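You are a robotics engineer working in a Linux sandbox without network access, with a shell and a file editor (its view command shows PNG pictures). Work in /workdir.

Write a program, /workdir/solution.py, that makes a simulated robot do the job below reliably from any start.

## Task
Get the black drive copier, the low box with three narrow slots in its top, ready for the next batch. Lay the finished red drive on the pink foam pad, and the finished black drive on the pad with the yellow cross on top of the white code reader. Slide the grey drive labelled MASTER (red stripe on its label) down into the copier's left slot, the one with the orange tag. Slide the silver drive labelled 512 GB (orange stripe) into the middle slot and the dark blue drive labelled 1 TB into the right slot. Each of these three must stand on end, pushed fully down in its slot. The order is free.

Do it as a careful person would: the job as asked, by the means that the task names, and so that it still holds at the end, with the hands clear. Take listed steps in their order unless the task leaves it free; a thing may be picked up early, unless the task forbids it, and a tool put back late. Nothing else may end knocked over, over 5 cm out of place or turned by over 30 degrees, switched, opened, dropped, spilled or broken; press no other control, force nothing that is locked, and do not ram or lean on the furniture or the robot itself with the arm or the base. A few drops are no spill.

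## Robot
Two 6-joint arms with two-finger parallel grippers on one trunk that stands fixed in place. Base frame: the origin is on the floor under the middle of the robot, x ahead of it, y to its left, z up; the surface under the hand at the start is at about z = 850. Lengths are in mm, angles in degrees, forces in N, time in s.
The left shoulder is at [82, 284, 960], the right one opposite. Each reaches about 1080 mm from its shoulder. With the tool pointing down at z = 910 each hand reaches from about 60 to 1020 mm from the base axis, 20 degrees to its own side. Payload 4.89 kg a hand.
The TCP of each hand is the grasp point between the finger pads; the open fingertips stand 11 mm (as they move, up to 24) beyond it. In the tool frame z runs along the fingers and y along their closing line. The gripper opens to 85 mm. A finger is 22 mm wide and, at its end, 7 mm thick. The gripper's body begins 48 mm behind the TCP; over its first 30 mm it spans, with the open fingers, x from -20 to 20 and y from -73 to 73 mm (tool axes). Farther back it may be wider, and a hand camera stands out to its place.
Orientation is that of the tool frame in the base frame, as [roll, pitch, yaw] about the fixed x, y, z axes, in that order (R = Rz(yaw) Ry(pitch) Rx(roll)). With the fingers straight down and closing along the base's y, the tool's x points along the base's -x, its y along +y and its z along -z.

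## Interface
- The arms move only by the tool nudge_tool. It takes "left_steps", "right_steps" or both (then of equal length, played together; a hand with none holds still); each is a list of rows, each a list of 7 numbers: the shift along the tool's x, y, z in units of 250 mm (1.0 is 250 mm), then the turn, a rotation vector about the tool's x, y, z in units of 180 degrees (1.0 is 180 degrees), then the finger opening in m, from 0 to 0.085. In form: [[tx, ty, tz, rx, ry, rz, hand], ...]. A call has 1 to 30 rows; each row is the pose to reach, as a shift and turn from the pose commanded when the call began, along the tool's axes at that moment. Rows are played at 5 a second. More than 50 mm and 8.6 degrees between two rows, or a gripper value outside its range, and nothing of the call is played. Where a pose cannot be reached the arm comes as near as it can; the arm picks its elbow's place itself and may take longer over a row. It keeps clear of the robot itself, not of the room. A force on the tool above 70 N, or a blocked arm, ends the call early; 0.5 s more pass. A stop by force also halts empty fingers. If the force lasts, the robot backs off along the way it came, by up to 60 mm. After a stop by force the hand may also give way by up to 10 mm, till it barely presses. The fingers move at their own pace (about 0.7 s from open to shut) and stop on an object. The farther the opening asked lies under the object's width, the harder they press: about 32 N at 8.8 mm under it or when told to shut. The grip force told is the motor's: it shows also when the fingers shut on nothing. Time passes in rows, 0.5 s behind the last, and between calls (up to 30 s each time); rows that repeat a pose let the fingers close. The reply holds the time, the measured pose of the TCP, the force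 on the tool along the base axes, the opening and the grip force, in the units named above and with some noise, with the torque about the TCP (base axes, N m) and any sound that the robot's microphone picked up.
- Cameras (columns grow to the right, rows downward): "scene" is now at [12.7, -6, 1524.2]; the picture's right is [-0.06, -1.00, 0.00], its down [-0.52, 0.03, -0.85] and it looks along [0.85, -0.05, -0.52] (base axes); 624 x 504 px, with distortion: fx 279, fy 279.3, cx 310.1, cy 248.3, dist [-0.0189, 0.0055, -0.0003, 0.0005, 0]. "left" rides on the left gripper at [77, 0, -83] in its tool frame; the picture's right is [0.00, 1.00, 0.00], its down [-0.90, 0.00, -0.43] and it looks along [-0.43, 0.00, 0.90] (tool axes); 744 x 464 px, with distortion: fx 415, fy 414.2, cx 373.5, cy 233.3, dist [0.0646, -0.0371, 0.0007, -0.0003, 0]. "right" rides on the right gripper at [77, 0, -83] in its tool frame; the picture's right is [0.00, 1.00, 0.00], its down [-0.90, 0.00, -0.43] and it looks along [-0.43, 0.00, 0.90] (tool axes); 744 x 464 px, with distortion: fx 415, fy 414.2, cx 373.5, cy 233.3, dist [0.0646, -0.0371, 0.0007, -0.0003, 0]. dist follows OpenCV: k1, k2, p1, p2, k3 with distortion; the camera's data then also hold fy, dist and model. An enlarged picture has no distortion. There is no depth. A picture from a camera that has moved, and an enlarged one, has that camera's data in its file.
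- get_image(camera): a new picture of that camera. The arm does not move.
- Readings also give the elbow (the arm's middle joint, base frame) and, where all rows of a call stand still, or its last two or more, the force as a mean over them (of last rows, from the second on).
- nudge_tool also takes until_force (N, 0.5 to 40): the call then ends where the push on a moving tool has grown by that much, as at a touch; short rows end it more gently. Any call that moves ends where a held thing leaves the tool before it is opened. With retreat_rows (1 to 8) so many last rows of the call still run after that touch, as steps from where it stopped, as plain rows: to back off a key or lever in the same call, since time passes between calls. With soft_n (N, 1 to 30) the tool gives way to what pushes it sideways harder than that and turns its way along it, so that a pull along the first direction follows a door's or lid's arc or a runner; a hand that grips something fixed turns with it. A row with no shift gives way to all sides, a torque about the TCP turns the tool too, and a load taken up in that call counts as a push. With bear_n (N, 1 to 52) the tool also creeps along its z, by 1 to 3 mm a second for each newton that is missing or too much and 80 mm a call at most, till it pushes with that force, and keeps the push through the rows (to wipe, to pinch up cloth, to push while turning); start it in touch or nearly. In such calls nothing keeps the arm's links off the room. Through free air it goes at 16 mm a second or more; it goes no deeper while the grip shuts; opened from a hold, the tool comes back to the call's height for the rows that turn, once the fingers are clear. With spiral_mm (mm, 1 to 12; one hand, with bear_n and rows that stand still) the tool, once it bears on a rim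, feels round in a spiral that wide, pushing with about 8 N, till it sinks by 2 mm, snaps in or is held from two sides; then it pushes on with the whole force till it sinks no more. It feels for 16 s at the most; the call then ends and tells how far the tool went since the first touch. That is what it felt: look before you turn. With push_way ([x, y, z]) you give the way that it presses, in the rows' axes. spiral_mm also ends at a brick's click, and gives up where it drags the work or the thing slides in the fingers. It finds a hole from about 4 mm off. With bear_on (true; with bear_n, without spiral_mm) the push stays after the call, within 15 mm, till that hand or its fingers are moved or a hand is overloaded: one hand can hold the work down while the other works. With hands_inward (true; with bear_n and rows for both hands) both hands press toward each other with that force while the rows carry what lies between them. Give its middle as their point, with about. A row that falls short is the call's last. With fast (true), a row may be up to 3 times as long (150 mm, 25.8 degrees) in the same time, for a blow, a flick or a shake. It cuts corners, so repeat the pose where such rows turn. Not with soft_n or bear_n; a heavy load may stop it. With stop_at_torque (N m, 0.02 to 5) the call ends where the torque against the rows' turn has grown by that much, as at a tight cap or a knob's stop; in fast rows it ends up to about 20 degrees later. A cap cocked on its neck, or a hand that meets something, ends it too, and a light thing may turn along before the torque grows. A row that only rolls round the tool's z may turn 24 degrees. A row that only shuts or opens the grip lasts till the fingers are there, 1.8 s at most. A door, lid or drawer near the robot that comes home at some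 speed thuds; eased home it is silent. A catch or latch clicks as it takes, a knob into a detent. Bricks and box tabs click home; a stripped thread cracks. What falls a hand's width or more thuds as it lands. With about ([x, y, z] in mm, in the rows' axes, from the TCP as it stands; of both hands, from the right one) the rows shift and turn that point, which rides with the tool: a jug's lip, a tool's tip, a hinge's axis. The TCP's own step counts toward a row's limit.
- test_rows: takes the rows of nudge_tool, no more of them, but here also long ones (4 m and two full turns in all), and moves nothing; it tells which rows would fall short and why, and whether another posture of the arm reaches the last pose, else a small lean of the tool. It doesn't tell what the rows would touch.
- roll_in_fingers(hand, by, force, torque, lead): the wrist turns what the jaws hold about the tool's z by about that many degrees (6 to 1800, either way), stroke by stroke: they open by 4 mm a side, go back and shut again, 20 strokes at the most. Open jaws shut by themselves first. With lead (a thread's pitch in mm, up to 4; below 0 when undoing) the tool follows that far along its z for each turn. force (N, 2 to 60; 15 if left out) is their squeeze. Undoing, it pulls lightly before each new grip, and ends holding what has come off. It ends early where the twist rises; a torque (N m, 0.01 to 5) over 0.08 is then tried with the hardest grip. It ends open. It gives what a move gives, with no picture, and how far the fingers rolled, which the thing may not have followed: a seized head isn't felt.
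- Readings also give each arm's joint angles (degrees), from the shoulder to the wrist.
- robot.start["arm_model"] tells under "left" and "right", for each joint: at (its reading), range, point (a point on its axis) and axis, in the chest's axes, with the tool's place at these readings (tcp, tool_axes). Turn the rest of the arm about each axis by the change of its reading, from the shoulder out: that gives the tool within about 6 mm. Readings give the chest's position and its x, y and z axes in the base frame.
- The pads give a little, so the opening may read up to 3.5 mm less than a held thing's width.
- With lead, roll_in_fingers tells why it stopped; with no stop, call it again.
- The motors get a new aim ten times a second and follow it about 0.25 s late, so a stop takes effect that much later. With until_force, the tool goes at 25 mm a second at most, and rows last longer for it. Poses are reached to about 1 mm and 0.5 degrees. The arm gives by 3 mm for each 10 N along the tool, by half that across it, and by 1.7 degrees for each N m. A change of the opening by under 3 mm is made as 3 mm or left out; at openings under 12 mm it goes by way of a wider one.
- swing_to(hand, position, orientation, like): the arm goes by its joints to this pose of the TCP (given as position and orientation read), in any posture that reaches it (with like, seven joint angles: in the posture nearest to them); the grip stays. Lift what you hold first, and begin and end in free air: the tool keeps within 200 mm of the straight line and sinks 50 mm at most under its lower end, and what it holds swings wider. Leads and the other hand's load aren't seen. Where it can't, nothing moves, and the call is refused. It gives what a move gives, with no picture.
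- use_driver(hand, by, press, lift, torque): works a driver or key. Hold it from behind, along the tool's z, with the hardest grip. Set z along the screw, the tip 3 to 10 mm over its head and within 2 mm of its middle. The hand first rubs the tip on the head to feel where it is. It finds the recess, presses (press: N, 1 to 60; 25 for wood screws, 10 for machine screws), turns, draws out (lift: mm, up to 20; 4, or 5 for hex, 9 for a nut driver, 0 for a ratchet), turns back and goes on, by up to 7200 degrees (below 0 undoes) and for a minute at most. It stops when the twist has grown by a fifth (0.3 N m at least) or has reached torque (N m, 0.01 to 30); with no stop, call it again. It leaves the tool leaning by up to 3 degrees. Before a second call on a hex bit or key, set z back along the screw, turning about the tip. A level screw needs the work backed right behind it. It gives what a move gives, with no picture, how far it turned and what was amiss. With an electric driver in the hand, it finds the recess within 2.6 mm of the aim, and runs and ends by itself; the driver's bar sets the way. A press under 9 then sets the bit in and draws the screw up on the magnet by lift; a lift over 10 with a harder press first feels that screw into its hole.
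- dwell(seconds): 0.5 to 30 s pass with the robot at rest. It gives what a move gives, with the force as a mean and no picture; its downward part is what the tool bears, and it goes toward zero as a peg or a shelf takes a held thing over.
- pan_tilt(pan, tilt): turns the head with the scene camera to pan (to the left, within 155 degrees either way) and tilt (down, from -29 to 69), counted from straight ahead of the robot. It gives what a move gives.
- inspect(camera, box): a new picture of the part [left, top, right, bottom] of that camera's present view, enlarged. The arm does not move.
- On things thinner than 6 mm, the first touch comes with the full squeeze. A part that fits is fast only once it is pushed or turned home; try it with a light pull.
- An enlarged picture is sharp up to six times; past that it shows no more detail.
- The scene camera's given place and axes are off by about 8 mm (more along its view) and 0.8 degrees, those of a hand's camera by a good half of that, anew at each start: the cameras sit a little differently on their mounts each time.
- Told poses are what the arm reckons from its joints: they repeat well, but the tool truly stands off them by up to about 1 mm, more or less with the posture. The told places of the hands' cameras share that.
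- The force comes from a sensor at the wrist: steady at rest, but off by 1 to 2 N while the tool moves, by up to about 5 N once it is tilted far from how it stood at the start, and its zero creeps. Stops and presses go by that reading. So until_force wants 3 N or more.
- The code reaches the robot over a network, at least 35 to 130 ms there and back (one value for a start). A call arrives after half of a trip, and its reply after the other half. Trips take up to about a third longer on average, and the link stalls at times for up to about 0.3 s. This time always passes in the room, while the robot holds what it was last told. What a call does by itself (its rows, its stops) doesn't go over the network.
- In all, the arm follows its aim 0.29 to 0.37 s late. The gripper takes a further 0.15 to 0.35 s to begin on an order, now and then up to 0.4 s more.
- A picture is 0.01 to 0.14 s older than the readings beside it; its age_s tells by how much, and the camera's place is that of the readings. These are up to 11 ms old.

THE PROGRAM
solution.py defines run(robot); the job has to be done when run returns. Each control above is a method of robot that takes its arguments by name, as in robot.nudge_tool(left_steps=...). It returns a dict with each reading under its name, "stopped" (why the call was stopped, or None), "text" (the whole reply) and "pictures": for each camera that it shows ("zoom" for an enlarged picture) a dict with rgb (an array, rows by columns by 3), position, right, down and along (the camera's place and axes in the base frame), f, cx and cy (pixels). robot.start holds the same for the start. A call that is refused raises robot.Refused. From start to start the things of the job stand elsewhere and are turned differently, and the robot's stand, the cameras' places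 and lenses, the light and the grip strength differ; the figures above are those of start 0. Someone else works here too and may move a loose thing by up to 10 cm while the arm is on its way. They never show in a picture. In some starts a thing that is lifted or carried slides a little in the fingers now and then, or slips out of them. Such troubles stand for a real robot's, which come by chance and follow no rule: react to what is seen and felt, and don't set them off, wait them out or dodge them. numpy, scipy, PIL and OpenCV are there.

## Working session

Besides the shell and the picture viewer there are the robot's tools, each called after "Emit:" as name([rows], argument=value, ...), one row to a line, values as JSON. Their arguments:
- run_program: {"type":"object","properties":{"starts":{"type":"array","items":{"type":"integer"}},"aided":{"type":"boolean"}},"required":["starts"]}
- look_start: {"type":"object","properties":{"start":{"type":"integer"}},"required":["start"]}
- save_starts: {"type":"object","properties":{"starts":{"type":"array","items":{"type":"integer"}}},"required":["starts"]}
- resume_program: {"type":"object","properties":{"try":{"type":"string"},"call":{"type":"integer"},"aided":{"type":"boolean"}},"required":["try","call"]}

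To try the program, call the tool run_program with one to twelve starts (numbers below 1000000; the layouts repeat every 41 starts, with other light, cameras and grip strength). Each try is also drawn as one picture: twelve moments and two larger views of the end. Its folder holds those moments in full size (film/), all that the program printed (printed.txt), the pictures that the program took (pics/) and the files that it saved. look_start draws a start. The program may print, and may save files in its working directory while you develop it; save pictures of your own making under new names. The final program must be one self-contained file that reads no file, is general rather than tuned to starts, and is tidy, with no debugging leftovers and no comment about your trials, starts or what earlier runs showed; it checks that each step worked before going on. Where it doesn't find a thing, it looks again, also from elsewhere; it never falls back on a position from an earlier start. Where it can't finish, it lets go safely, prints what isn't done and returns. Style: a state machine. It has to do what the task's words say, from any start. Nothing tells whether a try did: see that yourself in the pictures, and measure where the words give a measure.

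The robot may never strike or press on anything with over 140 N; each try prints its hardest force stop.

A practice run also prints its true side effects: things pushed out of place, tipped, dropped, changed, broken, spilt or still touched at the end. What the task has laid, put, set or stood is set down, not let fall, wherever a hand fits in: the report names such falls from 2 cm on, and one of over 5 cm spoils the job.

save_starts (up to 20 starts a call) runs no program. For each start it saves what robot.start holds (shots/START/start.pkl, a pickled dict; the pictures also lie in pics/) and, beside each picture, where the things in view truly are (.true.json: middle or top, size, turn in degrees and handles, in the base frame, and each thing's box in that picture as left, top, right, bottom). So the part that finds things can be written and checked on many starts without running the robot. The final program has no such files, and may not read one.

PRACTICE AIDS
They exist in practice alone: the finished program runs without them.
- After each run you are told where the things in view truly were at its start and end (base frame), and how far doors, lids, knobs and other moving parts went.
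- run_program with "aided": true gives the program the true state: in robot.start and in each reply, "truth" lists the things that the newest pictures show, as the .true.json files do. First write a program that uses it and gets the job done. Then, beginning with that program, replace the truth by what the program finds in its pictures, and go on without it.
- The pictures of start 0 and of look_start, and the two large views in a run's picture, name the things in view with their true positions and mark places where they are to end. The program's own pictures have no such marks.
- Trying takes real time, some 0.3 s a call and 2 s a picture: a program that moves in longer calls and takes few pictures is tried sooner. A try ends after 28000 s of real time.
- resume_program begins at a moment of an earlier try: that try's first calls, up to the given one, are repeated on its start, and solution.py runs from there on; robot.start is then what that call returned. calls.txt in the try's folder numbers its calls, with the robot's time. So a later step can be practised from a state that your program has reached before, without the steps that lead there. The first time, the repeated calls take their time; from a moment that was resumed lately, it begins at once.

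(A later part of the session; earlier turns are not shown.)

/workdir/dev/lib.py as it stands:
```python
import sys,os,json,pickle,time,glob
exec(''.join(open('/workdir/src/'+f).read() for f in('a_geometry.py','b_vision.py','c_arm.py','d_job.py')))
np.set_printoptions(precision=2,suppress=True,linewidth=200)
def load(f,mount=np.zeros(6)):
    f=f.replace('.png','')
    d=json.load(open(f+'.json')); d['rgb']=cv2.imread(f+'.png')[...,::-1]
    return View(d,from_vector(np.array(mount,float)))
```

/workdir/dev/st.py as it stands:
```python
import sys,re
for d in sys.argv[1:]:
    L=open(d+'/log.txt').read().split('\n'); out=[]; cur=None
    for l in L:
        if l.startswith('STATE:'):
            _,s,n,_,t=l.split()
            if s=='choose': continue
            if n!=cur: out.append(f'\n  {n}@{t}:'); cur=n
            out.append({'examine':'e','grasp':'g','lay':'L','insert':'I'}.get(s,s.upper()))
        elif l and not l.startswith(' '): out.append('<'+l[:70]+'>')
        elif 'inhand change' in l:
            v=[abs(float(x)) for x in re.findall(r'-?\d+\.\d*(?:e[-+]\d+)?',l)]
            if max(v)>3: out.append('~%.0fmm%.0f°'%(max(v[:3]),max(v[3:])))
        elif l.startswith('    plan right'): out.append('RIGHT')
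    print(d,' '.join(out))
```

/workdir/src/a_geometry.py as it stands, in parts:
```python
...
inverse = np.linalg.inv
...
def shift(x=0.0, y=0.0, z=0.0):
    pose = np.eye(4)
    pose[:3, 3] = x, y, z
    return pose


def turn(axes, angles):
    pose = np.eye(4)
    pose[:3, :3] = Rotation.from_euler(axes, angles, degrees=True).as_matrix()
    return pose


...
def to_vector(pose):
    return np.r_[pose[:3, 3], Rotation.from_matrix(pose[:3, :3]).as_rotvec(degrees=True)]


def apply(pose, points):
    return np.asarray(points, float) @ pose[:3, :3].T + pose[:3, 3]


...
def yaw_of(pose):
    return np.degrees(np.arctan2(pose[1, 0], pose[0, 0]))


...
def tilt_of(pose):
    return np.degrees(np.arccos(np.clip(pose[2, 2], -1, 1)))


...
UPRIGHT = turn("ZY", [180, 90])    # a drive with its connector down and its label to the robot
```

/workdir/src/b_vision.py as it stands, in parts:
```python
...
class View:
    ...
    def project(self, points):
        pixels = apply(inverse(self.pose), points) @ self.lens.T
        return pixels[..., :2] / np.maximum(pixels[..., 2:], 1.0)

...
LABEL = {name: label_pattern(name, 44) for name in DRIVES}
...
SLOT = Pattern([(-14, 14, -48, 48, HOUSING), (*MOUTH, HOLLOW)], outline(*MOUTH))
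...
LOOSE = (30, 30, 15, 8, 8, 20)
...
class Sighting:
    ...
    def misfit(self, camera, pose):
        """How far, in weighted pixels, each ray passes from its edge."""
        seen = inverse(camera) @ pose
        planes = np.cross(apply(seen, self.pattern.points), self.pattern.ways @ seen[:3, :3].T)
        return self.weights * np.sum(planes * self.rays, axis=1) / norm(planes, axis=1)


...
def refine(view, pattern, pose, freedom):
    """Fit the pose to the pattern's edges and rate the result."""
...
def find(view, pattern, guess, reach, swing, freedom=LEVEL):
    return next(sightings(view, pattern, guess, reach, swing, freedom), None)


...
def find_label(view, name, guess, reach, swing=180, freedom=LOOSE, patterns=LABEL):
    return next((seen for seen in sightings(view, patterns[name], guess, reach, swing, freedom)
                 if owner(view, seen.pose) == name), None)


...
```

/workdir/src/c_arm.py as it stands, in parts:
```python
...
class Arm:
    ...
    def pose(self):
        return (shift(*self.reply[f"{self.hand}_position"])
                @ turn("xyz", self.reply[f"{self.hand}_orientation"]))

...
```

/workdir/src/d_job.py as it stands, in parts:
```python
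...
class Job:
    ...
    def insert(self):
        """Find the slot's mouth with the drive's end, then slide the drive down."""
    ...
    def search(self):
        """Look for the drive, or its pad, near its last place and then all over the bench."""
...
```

```bash
cd /workdir && grep -h "find slot" runs/014_*/log.txt runs/013*/log.txt runs/012*/log.txt | cut -c1-200; ls runs/014_start9/pics | head -30; cat runs/014_start9/pics/$(ls runs/014_start9/pics | grep left.json | sed -n 3p)
```

```text
    find slot [838.   83.7 931.1] yaw -2.3 tilt 0.2 like 0.83 sup 0.95 err [  -6.  -109.3   41.1] tyaw -92.0 ttilt None
    find slot [837.3  83.8 931.5] yaw -2.4 tilt 0.1 like 0.72 sup 0.95 
    find slot [833.3 -27.7 931.3] yaw -2.1 tilt 0.2 like 0.83 sup 0.95 
    find slot [833.3 -26.3 931.4] yaw -2.3 tilt 0.1 like 0.84 sup 1.00 
    find slot [833.6 -26.3 930.9] yaw -2.3 tilt 0.2 like 0.84 sup 0.95 
    find slot [832.3 -25.7 931.9] yaw -2.4 tilt 0.2 like 0.82 sup 0.95 
    find slot [835.5 -27.  929.4] yaw -2.3 tilt 0.3 like 0.85 sup 0.95 
    find slot [836.  -26.9 929.3] yaw -2.1 tilt 0.3 like 0.84 sup 1.00 
    find slot [842.7 193.3 931.1] yaw -2.3 tilt 0.2 like 0.86 sup 0.95 err [-1.3  0.3 41.1] tyaw -92.0 ttilt None
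    find slot [841.9 193.7 931.4] yaw -2.3 tilt 0.1 like 0.81 sup 0.95 err [-2.1  0.7 41.4] tyaw -92.0 ttilt None
    find slot [844.3 192.7 929.7] yaw -2.3 tilt 0.3 like 0.88 sup 1.00 
    find slot [844.4 193.  929.2] yaw -2.3 tilt 0.3 like 0.83 sup 1.00 err [ 0.4 -0.  39.2] tyaw -92.0 ttilt None
    find slot [785.3  85.  930.4] yaw 1.7 tilt 0.4 like 0.84 sup 1.00 err [   2.3 -111.    40.4] tyaw -88.0 ttilt None
    find slot [785.5  85.2 930.4] yaw 1.8 tilt 0.3 like 0.76 sup 1.00 
    find slot [788.3 -24.6 930.7] yaw 2.1 tilt 0.4 like 0.84 sup 0.90 
    find slot [788.7 -24.8 930.4] yaw 1.5 tilt 0.3 like 0.78 sup 0.85 
    find slot [782.6 195.  930.4] yaw 1.7 tilt 0.4 like 0.84 sup 1.00 
    find slot [782.6 195.1 930.3] yaw 1.6 tilt 0.4 like 0.77 sup 1.00 err [-0.4 -0.9 40.3] tyaw -88.0 ttilt None
    find slot [782.9 195.  930.5] yaw 1.6 tilt 0.4 like 0.77 sup 1.00 err [-0.1 -1.  40.5] tyaw -88.0 ttilt None
    find slot [834.  -17.3 930.6] yaw -5.3 tilt 0.4 like 0.87 sup 1.00 err [ -10.  -109.3   40.6] tyaw -95.0 ttilt None
    find slot [833.3 -17.2 930.5] yaw -5.5 tilt 0.4 like 0.75 sup 1.00 
    find slot [ 823.6 -127.   930.2] yaw -5.3 tilt 0.1 like 0.78 sup 0.75 
    find slot None
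    find slot [843.7  92.1 930.5] yaw -5.3 tilt 0.4 like 0.86 sup 1.00 err [-0.3  0.1 40.5] tyaw -95.0 ttilt None
    find slot [843.8  92.3 930.6] yaw -5.5 tilt 0.3 like 0.79 sup 1.00 
    find slot [824.1 130.6 930.8] yaw 4.7 tilt 0.4 like 0.86 sup 1.00 err [   7.1 -110.4   40.8] tyaw -86.0 ttilt None
    find slot [824.3 130.8 930.9] yaw 4.6 tilt 0.3 like 0.76 sup 1.00 
    find slot [832.7  21.  930.9] yaw 4.8 tilt 0.3 like 0.85 sup 0.95 
    find slot [832.9  20.8 930.5] yaw 4.8 tilt 0.1 like 0.80 sup 1.00 
    find slot [816.2 240.  930.8] yaw 4.7 tilt 0.4 like 0.89 sup 1.00 err [-0.8 -1.  40.8] tyaw -86.0 ttilt None
    find slot [816.2 240.1 930.6] yaw 4.6 tilt 0.3 like 0.86 sup 1.00 
    find slot [816.1 240.2 930.8] yaw 4.7 tilt 0.3 like 0.85 sup 1.00 
    find slot [815.9 240.4 930.6] yaw 4.6 tilt 0.3 like 0.85 sup 0.95 
    find slot [816.3 240.1 930.9] yaw 4.7 tilt 0.3 like 0.84 sup 1.00 
    find slot [816.1 240.3 930.7] yaw 4.8 tilt 0.2 like 0.80 sup 0.85 
    find slot [816.3 240.3 930.9] yaw 4.6 tilt 0.3 like 0.83 sup 1.00 
    find slot [816.3 240.2 931. ] yaw 4.7 tilt 0.2 like 0.80 sup 0.95 
    find slot [816.2 240.4 930.8] yaw 4.6 tilt 0.4 like 0.89 sup 1.00 err [-0.8 -0.6 40.8] tyaw -86.0 ttilt None
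    find slot [816.3 240.3 931. ] yaw 4.8 tilt 0.3 like 0.85 sup 1.00 
    find slot [816.3 240.3 931. ] yaw 4.8 tilt 0.3 like 0.85 sup 1.00 
    find slot [816.4 240.3 930.8] yaw 5.0 tilt 0.2 like 0.83 sup 1.00 
    find slot [807.  132.8 932.9] yaw 4.5 tilt 0.4 like 0.82 sup 1.00 
    find slot [806.8 132.7 933. ] yaw 4.7 tilt 0.4 like 0.76 sup 1.00 
    find slot [819.8  24.4 930.7] yaw 4.4 tilt 0.1 like 0.82 sup 0.65 
    find slot [817.1  23.2 932.6] yaw 5.2 tilt 0.0 like 0.74 sup 0.85 
    find slot [797.3 242.4 932.8] yaw 4.6 tilt 0.4 like 0.85 sup 1.00 err [-2.7  0.4 42.8] tyaw -85.0 ttilt None
    find slot [797.1 242.1 933. ] yaw 4.7 tilt 0.4 like 0.80 sup 1.00 
000_left.json
000_left.png
000_right.json
000_right.png
000_scene.json
000_scene.png
005_scene.json
005_scene.png
006_zoom.json
006_zoom.png
007_zoom.json
007_zoom.png
008_zoom.json
008_zoom.png
009_zoom.json
009_zoom.png
012_left.json
012_left.png
014_left.json
014_left.png
017_left.json
017_left.png
019_left.json
019_left.png
022_left.json
022_left.png
024_left.json
024_left.png
027_left.json
027_left.png
{"position": [554.9, 209.3, 1117.8], "right": [-0.769, 0.6392, -0.0009], "down": [0.6157, 0.7413, 0.2674], "along": [0.1716, 0.2051, -0.9636], "f": 415.0, "cx": 373.5, "cy": 233.3, "fy": 414.2, "dist": [0.0646, -0.0371, 0.0007, -0.0003, 0], "model": "radial", "age_s": 0.031}grep: runs/013*/log.txt: No such file or directory
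grep: runs/012*/log.txt: No such file or directory
```

```bash
cd /workdir && ls runs/014_start9/pics | grep left.png | head -8; for n in 012 014 017 019 022; do python3 -c "
import json;d=json.load(open('runs/014_start9/pics/${n}_left.json'));print(d['position'],d['age_s'],d['f'],d['dist'])"; done; cat dev/mont.py; python3 dev/mont.py view/m.png 2 runs/014_start9/pics/{014,017,019,022}_left.png
```

```text
000_left.png
012_left.png
014_left.png
017_left.png
019_left.png
022_left.png
024_left.png
027_left.png
[552.8, 250.0, 1116.8] 0.033 415.0 [0.0646, -0.0371, 0.0007, -0.0003, 0]
[554.9, 209.3, 1117.8] 0.031 415.0 [0.0646, -0.0371, 0.0007, -0.0003, 0]
[569.9, 230.4, 1018.5] 0.028 415.0 [0.0646, -0.0371, 0.0007, -0.0003, 0]
[662.8, 110.7, 1153.7] 0.033 415.0 [0.0646, -0.0371, 0.0007, -0.0003, 0]
[665.1, 200.1, 1081.5] 0.049 415.0 [0.0646, -0.0371, 0.0007, -0.0003, 0]
import cv2,sys,numpy as np
out=sys.argv[1]; n=int(sys.argv[2]); fs=sys.argv[3:]
ims=[cv2.imread(f) for f in fs]
H=max(i.shape[0] for i in ims); W=max(i.shape[1] for i in ims)
ims=[cv2.copyMakeBorder(i,0,H-i.shape[0],0,W-i.shape[1],cv2.BORDER_CONSTANT) for i in ims]
for i,f in zip(ims,fs): cv2.putText(i,f.split('/')[-1][:-4],(3,14),0,.45,(0,255,255),1)
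while len(ims)%n: ims.append(ims[0]*0)
cv2.imwrite(out,np.vstack([np.hstack(ims[i:i+n]) for i in range(0,len(ims),n)]))
```

View /workdir/view/m.png

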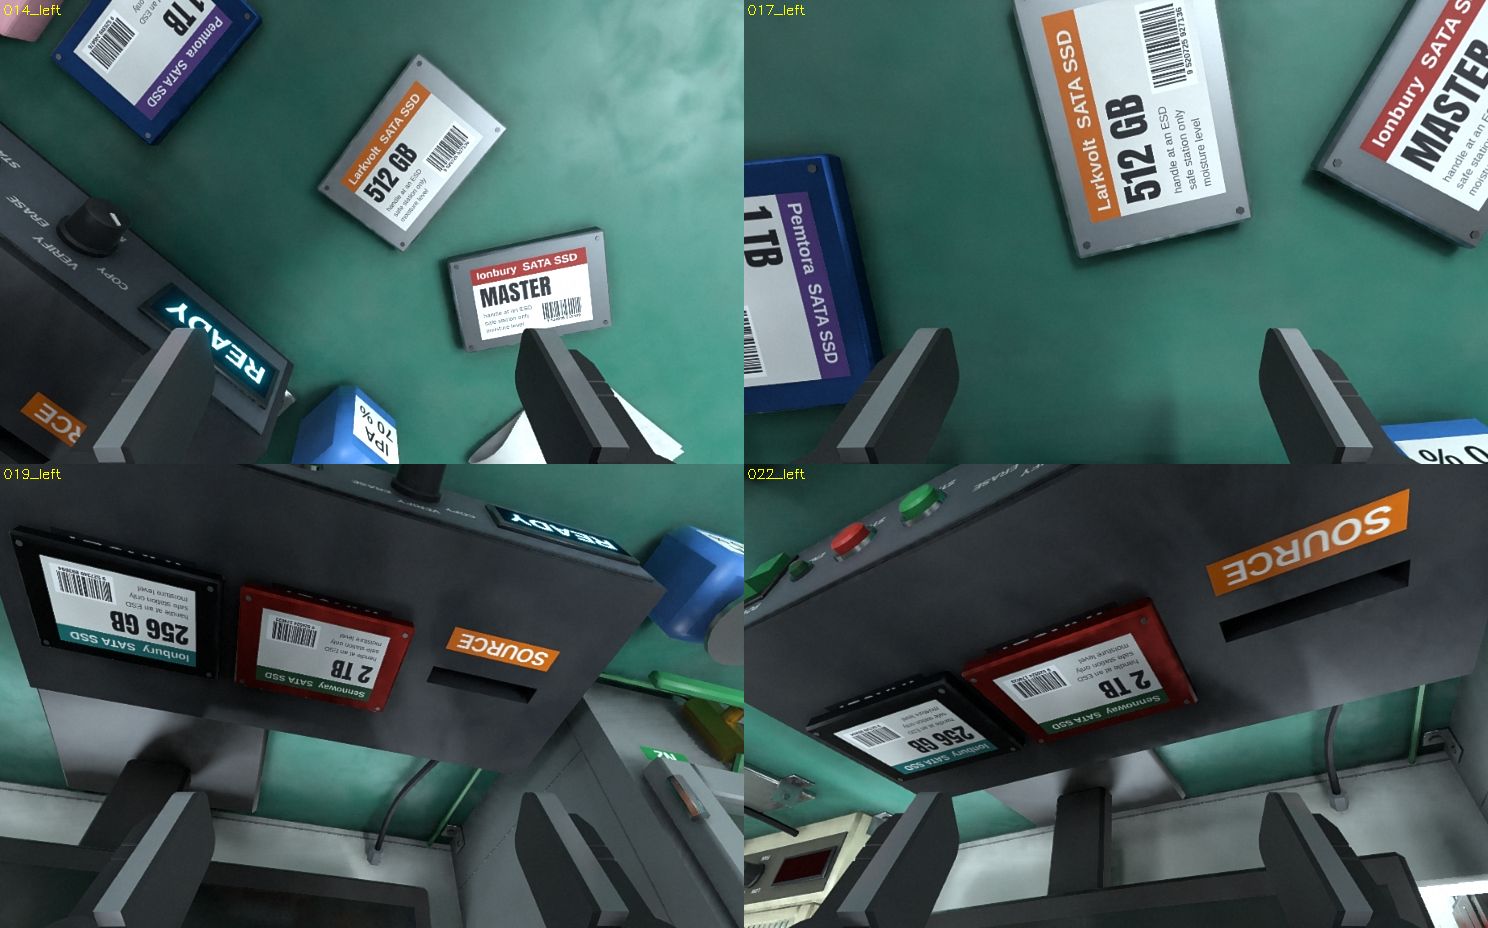

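```bash
cd /workdir && cat > /tmp/t1.py <<'E'
exec(open('dev/lib.py').read())
for n in range(0,28,3):
    s=pickle.load(open(f'shots/{n}/start.pkl','rb'))
    print(n,[(k,p['f'],p['cx'],p['dist'][:2]) for k,p in s['pictures'].items()])
v=load('runs/014_start9/pics/022_left')
G={'red':shift(811.6,127.9,928.8)@turn('z',-85.2),'black':shift(820.4,17.9,928.8)@turn('z',-85.3)}
im=cv2.resize(v.rgb[...,::-1],None,fx=4,fy=4,interpolation=cv2.INTER_CUBIC)
for n,g in G.items():
    s=find_label(v,n,g,60,10)
    for it in range(4):
        print(n,s.pose[:3,3],yaw_of(s.pose),tilt_of(s.pose),s.likeness,s.support, np.abs(s.misfit(v.pose,s.pose)).mean())
        if it in(0,3):
            for p in v.project(apply(s.pose,s.pattern.points)): cv2.circle(im,tuple(((p+.5)*4-.5).round().astype(int)),2,(0,0,255) if it==0 else (0,255,0),-1)
        s=refine(v,s.pattern,s.pose,LOOSE)
cv2.imwrite('view/m.png',im[4*120:4*330,4*50:4*450])
E
python3 /tmp/t1.py
```

```text
0 [('scene', 279.0, 310.1, array([-0.02,  0.01])), ('right', 415.0, 373.5, array([ 0.06, -0.04])), ('left', 415.0, 373.5, array([ 0.06, -0.04]))]
3 [('scene', 255.8, 310.1, array([-0.02,  0.01])), ('right', 415.0, 373.5, array([ 0.06, -0.04])), ('left', 415.0, 373.5, array([ 0.06, -0.04]))]
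6 [('scene', 253.6, 310.1, array([-0.02,  0.01])), ('right', 415.0, 373.5, array([ 0.06, -0.04])), ('left', 415.0, 373.5, array([ 0.06, -0.04]))]
9 [('scene', 288.1, 310.1, array([-0.02,  0.01])), ('right', 415.0, 373.5, array([ 0.06, -0.04])), ('left', 415.0, 373.5, array([ 0.06, -0.04]))]
12 [('scene', 327.8, 310.1, array([-0.02,  0.01])), ('right', 415.0, 373.5, array([ 0.06, -0.04])), ('left', 415.0, 373.5, array([ 0.06, -0.04]))]
15 [('scene', 334.2, 310.1, array([-0.02,  0.01])), ('right', 415.0, 373.5, array([ 0.06, -0.04])), ('left', 415.0, 373.5, array([ 0.06, -0.04]))]
18 [('scene', 263.3, 310.1, array([-0.02,  0.01])), ('right', 415.0, 373.5, array([ 0.06, -0.04])), ('left', 415.0, 373.5, array([ 0.06, -0.04]))]
21 [('scene', 246.2, 310.1, array([-0.02,  0.01])), ('right', 415.0, 373.5, array([ 0.06, -0.04])), ('left', 415.0, 373.5, array([ 0.06, -0.04]))]
24 [('scene', 315.4, 310.1, array([-0.02,  0.01])), ('right', 415.0, 373.5, array([ 0.06, -0.04])), ('left', 415.0, 373.5, array([ 0.06, -0.04]))]
27 [('scene', 277.6, 310.1, array([-0.02,  0.01])), ('right', 415.0, 373.5, array([ 0.06, -0.04])), ('left', 415.0, 373.5, array([ 0.06, -0.04]))]
red [816.7  123.94 934.14] -84.0295175464147 2.1814612368617916 0.8829288482666016 0.9743589743589743 0.1566563254092627
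red [811.01 128.71 939.3 ] -85.29403058678145 0.3288720125770237 0.9405502080917358 1.0 0.03737067399320472
red [811.01 128.71 939.3 ] -85.29734947837959 0.3331944591594093 0.9405239224433899 1.0 0.0389643388602833
red [811.01 128.71 939.3 ] -85.29638663740742 0.33290296842760286 0.9405306577682495 1.0 0.0395227565688958
black [823.89  12.77 936.43] -83.81539897404166 1.612405229482248 0.8919845223426819 0.9743589743589743 0.12369798637257236
black [823.83  12.85 936.49] -83.80384783818255 1.6136611511432901 0.8918880224227905 0.9743589743589743 0.12269493946484858
black [823.82  12.86 936.5 ] -83.80330491228557 1.612531136737986 0.8919394612312317 0.9743589743589743 0.12381700519116078
black [823.83  12.85 936.49] -83.80633130736102 1.6115796847114816 0.8919162154197693 0.9743589743589743 0.12335115141420847
```

View /workdir/view/m.png

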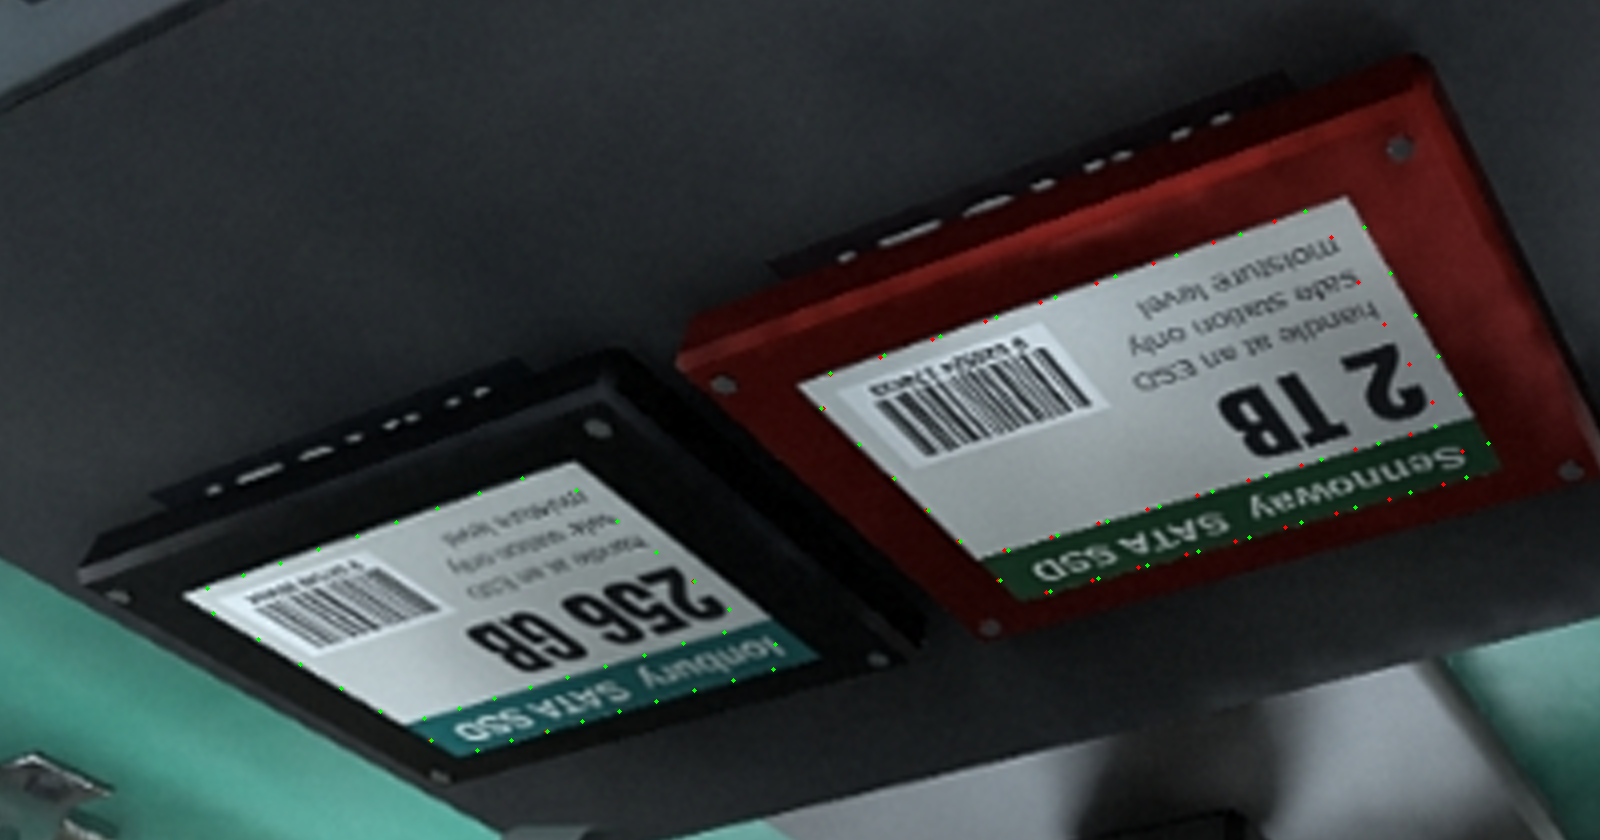

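```bash
cd /workdir && grep -n -m1 adjust runs/014_start1/log.txt | cut -c1-400; grep -n -m1 "bench {" runs/014_start1/log.txt | cut -c1-100; awk '/STATE: insert silver/{f=1} f{print; n++} n>32{exit}' runs/014_start1/log.txt | cut -c1-200; sed -n 1,3p runs/014_start1/calls.txt; ls runs/014_start1/pics | grep left.png | tr '\n' ' ' | cut -c1-900
```

```text
57:    adjust [-0.35, 2.47, 1.19, 0.1, -0.27, -0.23] secs 0.3 {'silver': 'err [-0.6 -0.5 -1.3] t', 'blue': 'err [-0.6  0.  -0.8] t', 'red': 'err [ 0.5 -0.2 -1.6] t', 'black': 'err [ 0.2 -0.5 -1.6] t'}
60:    bench {'copier': '[841.2  83.1 930. ] yaw -2.1 tilt 0.0', 'reader': '[ 654.6 -325.   912. ] y
STATE: insert silver t 125.5
 #79 t130.3 l n20 [827.0, 83.6, 1024.3] [-179.6, 45.1, 179.9] F[-2.0, -0.6, 2.1] g69.9/23.1  
 #80 get_image {'camera': 'left'}
    find other [ 841.8   83.8 1004. ] yaw -112.8 tilt 90.0 like 0.80 sup 1.00 err [-0.2 -0.2 -1. ] tyaw -156.0 ttilt 90
    inhand change [ 0.4 -0.4  0.2  0.1  0.2 -0.1]
    find slot [838.   83.7 931.1] yaw -2.3 tilt 0.2 like 0.83 sup 0.95 err [  -6.  -109.3   41.1] tyaw -92.0 ttilt None
 #81 t131.5 l n2 [823.5, 82.3, 1014.9] [-179.6, 45.1, 179.9] F[-1.4, -0.3, 2.6] g69.9/23.0  
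 #82 get_image {'camera': 'left'}
    find other [838.3  82.5 994.9] yaw -131.7 tilt 89.9 like 0.80 sup 0.97 err [ 0.3  0.5 -1.1] tyaw -168.0 ttilt 90
    inhand change [-0.2 -0.   0.   0.  -0.  -0. ]
    find slot [837.3  83.8 931.5] yaw -2.4 tilt 0.1 like 0.72 sup 0.95 
 #83 t132.8 l n2 [822.6, 84.3, 1006.9] [-179.6, 45.1, 179.4] F[-1.5, -0.4, 2.2] g69.9/22.4  
 #84 t135.3 l n14 [822.5, 84.0, 999.0] [-179.7, 45.6, 179.7] F[-1.5, -0.7, 2.8] g69.9/23.0 {'until_force': 12} stopped in row 10 (left hand): touch
 #85 t139.8 l n19 [822.7, 83.9, 957.6] [-180.0, 46.2, 179.6] F[1.7, -0.1, 22.6] g69.9/22.9 {'until_force': 22} 
 #86 t140.7 l n1 [822.7, 83.9, 957.6] [-180.0, 46.0, 179.6] F[-0.6, -0.5, 3.5] g69.9/22.9  
 #87 t142.0 l n1 [822.7, 83.8, 957.6] [-180.0, 46.0, 179.6] F[-1.2, -0.7, 2.6] g80.2/0.0  
 #88 t143.4 l n4 [790.2, 84.3, 987.8] [-180.0, 46.0, 179.6] F[-1.4, -0.5, 2.2] g80.2/0.1  
 #89 get_image {'camera': 'left'}
    label silver None
 #90 t145.0 l n4 [808.8, 84.9, 1036.3] [179.7, 30.1, 177.4] F[-1.1, -0.8, 1.1] g85.1/0.1  
 #91 get_image {'camera': 'left'}
    label silver None
STATE: search silver t 145.0
 #92 t149.1 l n16 [377.6, 460.7, 1198.1] [-180.0, 0.3, -179.9] F[0.1, -0.6, -0.1] g85.1/0.1  
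 #93 inspect {'camera': 'scene', 'box': [211, 143, 359, 263]}
    label silver [851.9  79.9 949.2] yaw 110.4 tilt 85.2 like 0.57 sup 0.71 err [-34.1  -3.1  14.2] tyaw 179.0 ttilt 0
 #94 inspect {'camera': 'scene', 'box': [235, 146, 339, 230]}
    label silver [850.7  79.7 949. ] yaw 121.2 tilt 83.3 like 0.60 sup 0.71 err [-35.3  -3.3  14. ] tyaw 179.0 ttilt 0
STATE: choose silver t 149.1
STATE: examine silver t 149.1
 #95 t153.6 l n17 [829.8, 87.1, 1049.0] [179.8, 26.5, 162.3] F[-1.4, 0.0, 1.1] g85.1/0.1  
 #96 get_image {'camera': 'left'}
    label silver None
1 2.7 s nudge_tool
2 6.3 s nudge_tool
3 7.5 s pan_tilt
000_left.png 012_left.png 014_left.png 017_left.png 019_left.png 022_left.png 024_left.png 027_left.png 033_left.png 038_left.png 040_left.png 046_left.png 049_left.png 051_left.png 057_left.png 060_left.png 066_left.png 068_left.png 071_left.png 077_left.png 080_left.png 086_left.png 089_left.png 091_left.png 097_left.png 099_left.png 102_left.png 110_left.png 112_left.png 118_left.png 121_left.png 126_left.png 129_left.png 133_left.png 135_left.png 137_left.png 143_left.png 145_left.png 151_left.png 153_left.png 155_left.png 161_left.png 163_left.png 168_left.png 170_left.png 172_left.png 178_left.png 180_left.png 186_left.png 188_left.png 190_left.png 195_left.png 197_left.png 203_left.png 205_left.png 207_left.png 213_left.png 215_left.png 220_left.png 222_left.png 224_left.png 230_left.png 232_left.png 237_left.png 239_left.png 242_left.png 247_left.png 249_left.png 254_left.png 256
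```

```bash
cd /workdir && cat > /tmp/t2.py <<'E'
exec(open('dev/lib.py').read())
ims=[]
for f,m,g in (('runs/014_start1/pics/099_left',[-0.35, 2.47, 1.19, 0.1, -0.27, -0.23],shift(841.2,83.1,930)@turn('z',-2.1)),('runs/014_start1/pics/102_left',[-0.35, 2.47, 1.19, 0.1, -0.27, -0.23],shift(841.2,83.1,930)@turn('z',-2.1))):
    v=load(f,m); print(v.pose[:3,3])
    s=find(v,SLOT,g,8,0)
    rgb=np.clip(v.rgb.astype(float)*2.2,0,255).astype(np.uint8)
    im=cv2.resize(rgb[...,::-1],None,fx=6,fy=6,interpolation=cv2.INTER_CUBIC)
    print(s.pose[:3,3],s.support)
    for p in v.project(apply(s.pose,s.pattern.points)): cv2.circle(im,tuple(((p+.5)*6-.5).round().astype(int)),2,(0,0,255),-1)
    for p in v.project(apply(shift(840,83.4,929)@turn('z',-2.2),s.pattern.points)): cv2.circle(im,tuple(((p+.5)*6-.5).round().astype(int)),2,(0,255,0),-1)
    c=v.project(s.pose[:3,3]).astype(int)
    ims.append(im[6*(c[1]-35):6*(c[1]+35),6*(c[0]-115):6*(c[0]+115)])
cv2.imwrite('view/m.png',np.vstack(ims))
E
python3 /tmp/t2.py
```

```text
[ 716.34   84.34 1030.64]
[838.03  83.71 931.15] 0.95
[ 712.84   83.04 1021.54]
[840.06  82.91 929.5 ] 1.0
```

View /workdir/view/m.png

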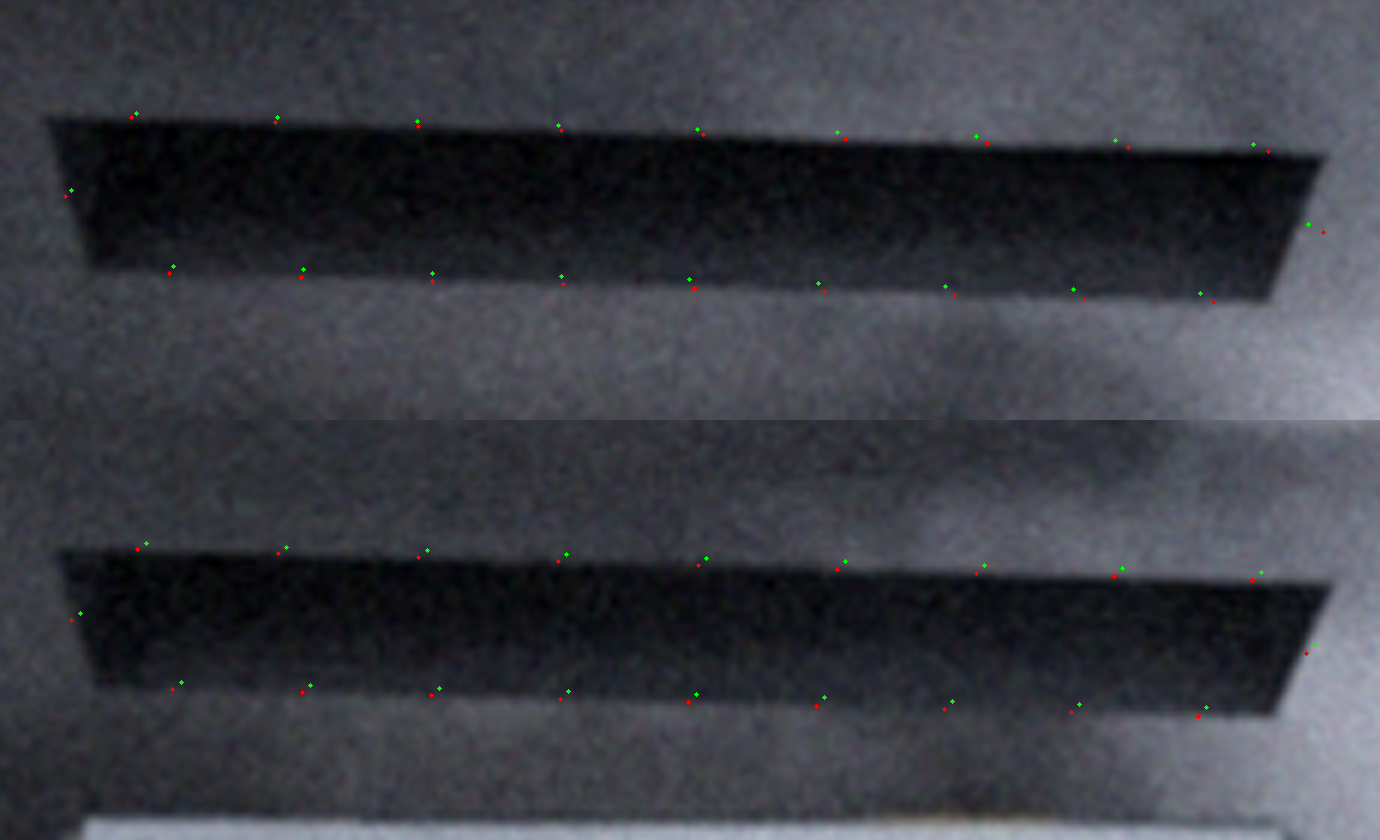

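```bash
cd /workdir && python3 dev/st.py runs/014_start3; awk '/STATE: examine master/{f=1} f{print; n++} /does not enter/{exit}' runs/014_start3/log.txt | grep -v get_image | tail -75 | cut -c1-175
```

```text
runs/014_start3 
  None@0: SURVEY 
  red@27.7: e g L 
  black@60.0: e g L 
  silver@88.4: e g L e g I 
  blue@149.4: e g L <LAY (blue): the drive left the fingers> RECOVER SEARCH e g L e g I 
  master@229.7: e g L <LAY (master): the drive left the fingers> RECOVER SEARCH e g L e g I <INSERT (master): the drive left the fingers> RECOVER SEARCH e g I ~3mm4° <INSERT (master): the drive does not enter its slot> RECOVER L e g I CHECK <All five drives are in place.>
    label master [759.5 279.3 865.1] yaw 127.9 tilt 89.7 like 0.74 sup 0.64 err [ 41.5  13.3 -34.9] tyaw 7.0 ttilt 90
    label master [718.9 267.8 888.4] yaw -160.4 tilt 4.5 like 0.80 sup 0.74 err [  0.9   1.8 -11.6] tyaw 7.0 ttilt 90
    label master [697.2 260.7 917.3] yaw -160.3 tilt 30.0 like 0.78 sup 0.82 err [-20.8  -5.3  17.3] tyaw 7.0 ttilt 90
    label master [731.8 272.9 887.9] yaw -158.4 tilt 67.6 like 0.77 sup 0.69 err [ 13.8   6.9 -12.1] tyaw 7.0 ttilt 90
 #186 inspect {'camera': 'scene', 'box': [177, 190, 281, 274]}
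    label master None
    label master [717.1 265.4 899.6] yaw -129.6 tilt 89.8 like 0.95 sup 1.00 err [-0.9 -0.6 -0.4] tyaw 7.0 ttilt 90
    label master [706.1 263.9 902.6] yaw -160.2 tilt 17.7 like 0.93 sup 0.85 err [-11.9  -2.1   2.6] tyaw 7.0 ttilt 90
    label master [717.1 265.4 899.6] yaw -130.0 tilt 89.8 like 0.95 sup 1.00 err [-0.9 -0.6 -0.4] tyaw 7.0 ttilt 90
    label master [720.9 267.7 890.5] yaw -160.1 tilt 24.9 like 0.81 sup 0.62 err [ 2.9  1.7 -9.5] tyaw 7.0 ttilt 90
    label master [689.5 257.9 908.7] yaw -160.2 tilt 17.2 like 0.82 sup 0.79 err [-28.5  -8.1   8.7] tyaw 7.0 ttilt 90
    label master [715.  266.8 898.8] yaw -152.9 tilt 87.4 like 0.80 sup 0.77 err [-3.   0.8 -1.2] tyaw 7.0 ttilt 90
    label master [722.1 269.  884.7] yaw -160.2 tilt 3.3 like 0.81 sup 0.69 err [  4.1   3.  -15.3] tyaw 7.0 ttilt 90
    label master [673.7 248.6 924.1] yaw -160.3 tilt 21.2 like 0.75 sup 0.69 err [-44.3 -17.4  24.1] tyaw 7.0 ttilt 90
STATE: choose master t 307.7
STATE: examine master t 307.7
 #187 t319.3 l n12 [688.3, 262.6, 995.3] [179.6, 29.6, -173.6] F[0.1, 1.1, 0.7] g84.7/0.1  
    label master [717.2 265.2 900. ] yaw -147.1 tilt 89.8 like 0.94 sup 1.00 err [-0.8 -0.8  0. ] tyaw 7.0 ttilt 90
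    plan left [-20.    0.   14.7  -0.  -45.   -0. ] 81 copier [  0. 110.  10.] yaw 180.0 tilt 90.0 cpu 0.2
STATE: grasp master t 319.3
 #189 t321.1 l n4 [702.3, 264.1, 955.2] [-179.8, 44.7, -173.0] F[-0.1, 1.1, 1.4] g80.8/0.1  
    label master [717.4 265.5 900.1] yaw -150.4 tilt 89.5 like 0.93 sup 0.90 err [-0.6 -0.5  0.1] tyaw 7.0 ttilt 90
 #191 t322.6 l n2 [703.3, 264.2, 948.5] [-179.8, 44.7, -173.0] F[-0.2, 1.1, 1.1] g80.8/0.0  
 #192 t324.7 l n7 [702.5, 263.7, 919.9] [-179.8, 44.7, -173.0] F[-0.6, 1.1, 0.9] g80.8/0.0 {'until_force': 6} 
 #193 t326.3 l n1 [702.5, 263.7, 920.0] [-179.8, 44.7, -173.0] F[-0.7, 0.7, 1.3] g69.9/42.8  
 #194 t327.9 l n4 [702.5, 263.8, 938.0] [-179.8, 44.6, -173.0] F[-0.2, 1.0, -0.2] g69.9/42.6  
    find other [717.2 264.7 918.4] yaw -141.2 tilt 89.8 like 0.86 sup 0.92 err [-0.8 -0.3  0.4] tyaw -170.0 ttilt 90
    inhand change [-0.3  0.8  0.2  2.9  0.3 -0.1]
STATE: insert master t 327.9
 #196 t331.0 l n11 [802.4, 239.1, 1024.4] [-179.8, 44.8, -172.5] F[-0.5, 1.0, -0.1] g69.9/43.0  
    find other [ 817.1  240.5 1004.8] yaw 0.1 tilt 90.3 like 0.83 sup 0.92 err [-0.9 -0.5  0.8] tyaw 17.0 ttilt 90
    inhand change [ 0.1 -0.4  0.1  0.2  0.4 -0.1]
    find slot [816.2 240.  930.8] yaw 4.7 tilt 0.4 like 0.89 sup 1.00 err [-0.8 -1.  40.8] tyaw -86.0 ttilt None
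 #198 t332.4 l n2 [801.7, 238.0, 1014.9] [-179.9, 44.3, -172.0] F[-0.9, 1.0, 0.0] g69.9/42.2  
    find other [816.2 239.4 995.2] yaw 179.6 tilt 89.9 like 0.83 sup 0.92 err [-0.8 -0.6  0.2] tyaw 178.0 ttilt 90
    inhand change [-0.1  0.1  0.  -0.   0.   0. ]
    find slot [816.2 240.1 930.6] yaw 4.6 tilt 0.3 like 0.86 sup 1.00 
 #200 t333.8 l n2 [801.7, 239.0, 1005.2] [-179.9, 44.3, -172.0] F[-0.2, 1.3, -0.1] g69.9/42.5  
 #201 t336.1 l n14 [801.2, 238.2, 999.8] [179.7, 44.6, -172.4] F[-0.1, 2.1, 2.5] g69.9/42.5 {'until_force': 12} stopped in row 9 (left hand): touch
 #202 t337.3 l n2 [801.8, 239.4, 1013.9] [-179.5, 44.4, -171.3] F[-0.5, 1.1, -0.5] g69.9/42.4  
    find other [816.3 240.9 994.1] yaw -115.1 tilt 89.9 like 0.84 sup 0.92 err [-0.7 -0.1  0.1] tyaw -139.0 ttilt 90
    inhand change [ 0.1 -0.   0.  -0.2 -0.1 -0. ]
    find slot [816.1 240.2 930.8] yaw 4.7 tilt 0.3 like 0.85 sup 1.00 
 #204 t338.7 l n2 [802.0, 238.6, 1005.0] [-179.6, 44.4, -171.8] F[-0.8, 1.2, -0.1] g69.9/42.4  
 #205 t341.1 l n14 [801.5, 238.4, 999.8] [179.6, 45.1, -172.4] F[-0.4, 1.7, 1.3] g69.9/42.7 {'until_force': 12} stopped in row 9 (left hand): touch
 #206 t342.2 l n2 [801.5, 239.5, 1014.1] [-179.4, 44.0, -172.2] F[-0.3, 1.2, -0.7] g69.9/42.6  
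    find other [818.5 241.3 993.7] yaw -166.6 tilt 85.2 like 0.81 sup 0.95 err [-1.5 -0.7  0.7] tyaw -168.0 ttilt 85
    inhand change [ 0.5 -0.4 -2.7 -0.2 -4.3  0.4]
    find slot [815.9 240.4 930.6] yaw 4.6 tilt 0.3 like 0.85 sup 0.95 
 #208 t343.6 l n2 [796.6, 238.6, 1014.2] [-179.8, 49.1, -172.2] F[0.2, 1.2, -0.3] g69.9/42.9  
    find other [815.8 240.6 995.9] yaw -20.2 tilt 90.3 like 0.84 sup 0.95 err [-1.2 -0.4  0.9] tyaw 5.0 ttilt 90
    inhand change [-0.5  0.2 -0.5 -0.4  0.1 -0. ]
    find slot [816.3 240.1 930.9] yaw 4.7 tilt 0.3 like 0.84 sup 1.00 
 #210 t345.0 l n2 [795.8, 237.9, 1003.7] [-179.9, 48.5, -172.8] F[-0.6, 1.1, 0.2] g69.9/43.7  
 #211 t347.3 l n14 [795.4, 237.4, 999.0] [179.6, 49.0, -173.1] F[0.0, 1.2, 1.7] g69.9/43.1 {'until_force': 12} stopped in row 9 (left hand): touch
 #212 t348.5 l n2 [796.3, 238.5, 1012.9] [179.6, 48.8, -173.1] F[-0.6, 1.3, -0.5] g69.9/43.1  
    find other [815.3 240.5 994.4] yaw 143.6 tilt 89.8 like 0.84 sup 0.97 err [-0.7 -0.5  0.4] tyaw 73.0 ttilt 90
    inhand change [ 0.1  0.   0.2 -0.3 -0.2  0.1]
    find slot [816.1 240.3 930.7] yaw 4.8 tilt 0.2 like 0.80 sup 0.85 
 #214 t349.8 l n2 [798.5, 238.6, 1003.5] [-179.9, 48.7, -173.1] F[-0.5, 1.1, 0.0] g69.9/42.4  
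 #215 t352.3 l n14 [798.1, 238.5, 998.8] [-179.7, 49.3, -173.0] F[-0.8, 0.8, 1.6] g69.9/42.4 {'until_force': 12} stopped in row 9 (left hand): touch
 #216 t353.4 l n2 [798.8, 238.6, 1012.7] [179.5, 48.6, -173.2] F[-0.7, 1.2, -0.5] g69.9/42.6  
    find other [817.8 240.6 994.2] yaw 145.6 tilt 89.7 like 0.83 sup 0.95 err [-1.2 -0.4  0.2] tyaw 113.0 ttilt 90
    inhand change [-0.1 -0.1 -0.1  0.3  0.1  0. ]
    find slot [816.3 240.3 930.9] yaw 4.6 tilt 0.3 like 0.83 sup 1.00 
 #218 t354.8 l n2 [797.9, 240.5, 1003.9] [179.6, 48.6, -173.2] F[-0.5, 1.2, 0.4] g69.9/43.0  
 #219 t357.3 l n14 [796.3, 240.3, 998.7] [179.5, 49.4, -173.3] F[0.7, 1.4, 1.9] g69.9/43.1 {'until_force': 12} stopped in row 9 (left hand): touch
 #220 t358.7 l n2 [797.4, 240.5, 1012.4] [-179.6, 48.5, -173.0] F[-0.8, 0.8, 0.0] g69.9/42.2  
    find other [816.3 242.1 993.8] yaw -129.2 tilt 89.7 like 0.83 sup 0.97 err [-0.7 -0.9  0.8] tyaw -129.0 ttilt 90
    inhand change [ 0.   0.1  0.1  0.2  0.  -0. ]
    find slot [816.3 240.2 931. ] yaw 4.7 tilt 0.2 like 0.80 sup 0.95 
 #222 t360.0 l n2 [797.3, 236.6, 1004.6] [179.7, 48.5, -173.0] F[-0.3, 1.0, 0.6] g69.9/42.5  
 #223 t362.5 l n14 [797.7, 236.3, 998.7] [-179.5, 49.4, -171.8] F[0.2, 1.1, 1.7] g69.9/43.1 {'until_force': 12} stopped in row 9 (left hand): touch
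 #224 t363.6 l n2 [797.7, 236.2, 1012.7] [179.6, 48.4, -173.1] F[-0.1, 1.0, -0.4] g69.9/42.4  
INSERT (master): the drive does not enter its slot
```

```bash
cd /workdir && grep -m1 adjust runs/014_start3/log.txt | cut -c1-330; cat > /tmp/pics.py <<'E'
import sys,re,glob,os
def picmap(d):
    """call number -> picture file"""
    calls=[int(m.group(1)) for l in open(d+'/log.txt') if (m:=re.match(r' #(\d+) (get_image|inspect)',l))]
    fs=[f[:-4] for f in sorted(glob.glob(d+'/pics/*.png')) if not os.path.basename(f).startswith('000')]
    return dict(zip(calls,fs))
if __name__=='__main__':
    m=picmap(sys.argv[1]); print(' '.join(m[int(k)]+'.png' for k in sys.argv[2:]))
E
cp /tmp/pics.py dev/pics.py; python3 dev/pics.py runs/014_start3 190 195 199
cat > /tmp/t3.py <<'E'
exec(open('dev/lib.py').read())
sys.path.insert(0,'dev'); from pics import picmap
import re
d='runs/014_start3'; pm=picmap(d)
m=eval(re.search(r'adjust (\[.*?\])',open(d+'/log.txt').read()).group(1))
ims=[]
for c,g in ((195,shift(717.2,264.7,918.4)@turn('z',7)@UPRIGHT),(199,shift(816.2,239.4,995.2)@turn('z',8)@UPRIGHT)):
    v=load(pm[c],m)
    s=find(v,LABEL['master'],g,30,10,LOOSE)
    print(to_vector(inverse(g)@s.pose),s.support)
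    im=cv2.resize(v.rgb[...,::-1],None,fx=2,fy=2,interpolation=cv2.INTER_CUBIC)
    for p,w in zip(v.project(apply(s.pose,s.pattern.points)),s.weights): cv2.circle(im,tuple(((p+.5)*2-.5).round().astype(int)),2,(0,255,0) if w>.3 else (255,0,255),-1)
    ims.append(im[:,340:1150])
cv2.imwrite('view/m.png',np.hstack(ims))
E
python3 /tmp/t3.py
```

```text
    adjust [2.04, 0.6, -0.39, -0.03, 0.16, -0.05] secs 0.7 {'silver': 'err [-0.   0.1  0.7] t', 'master': 'err [ 0.4  6.  -9.8] t', 'red': 'err [-0.5 -0.2  0.2] t', 'black': 'err [ 0.5 -1.1  0. ] t'}
runs/014_start3/pics/224_left.png runs/014_start3/pics/229_left.png runs/014_start3/pics/234_left.png
[-0.05 -0.01 -0.04  3.26 -0.23  0.16] 0.9230769230769231
[-0.03 -0.04 -0.01  3.31 -0.13 -0.02] 0.9230769230769231
```

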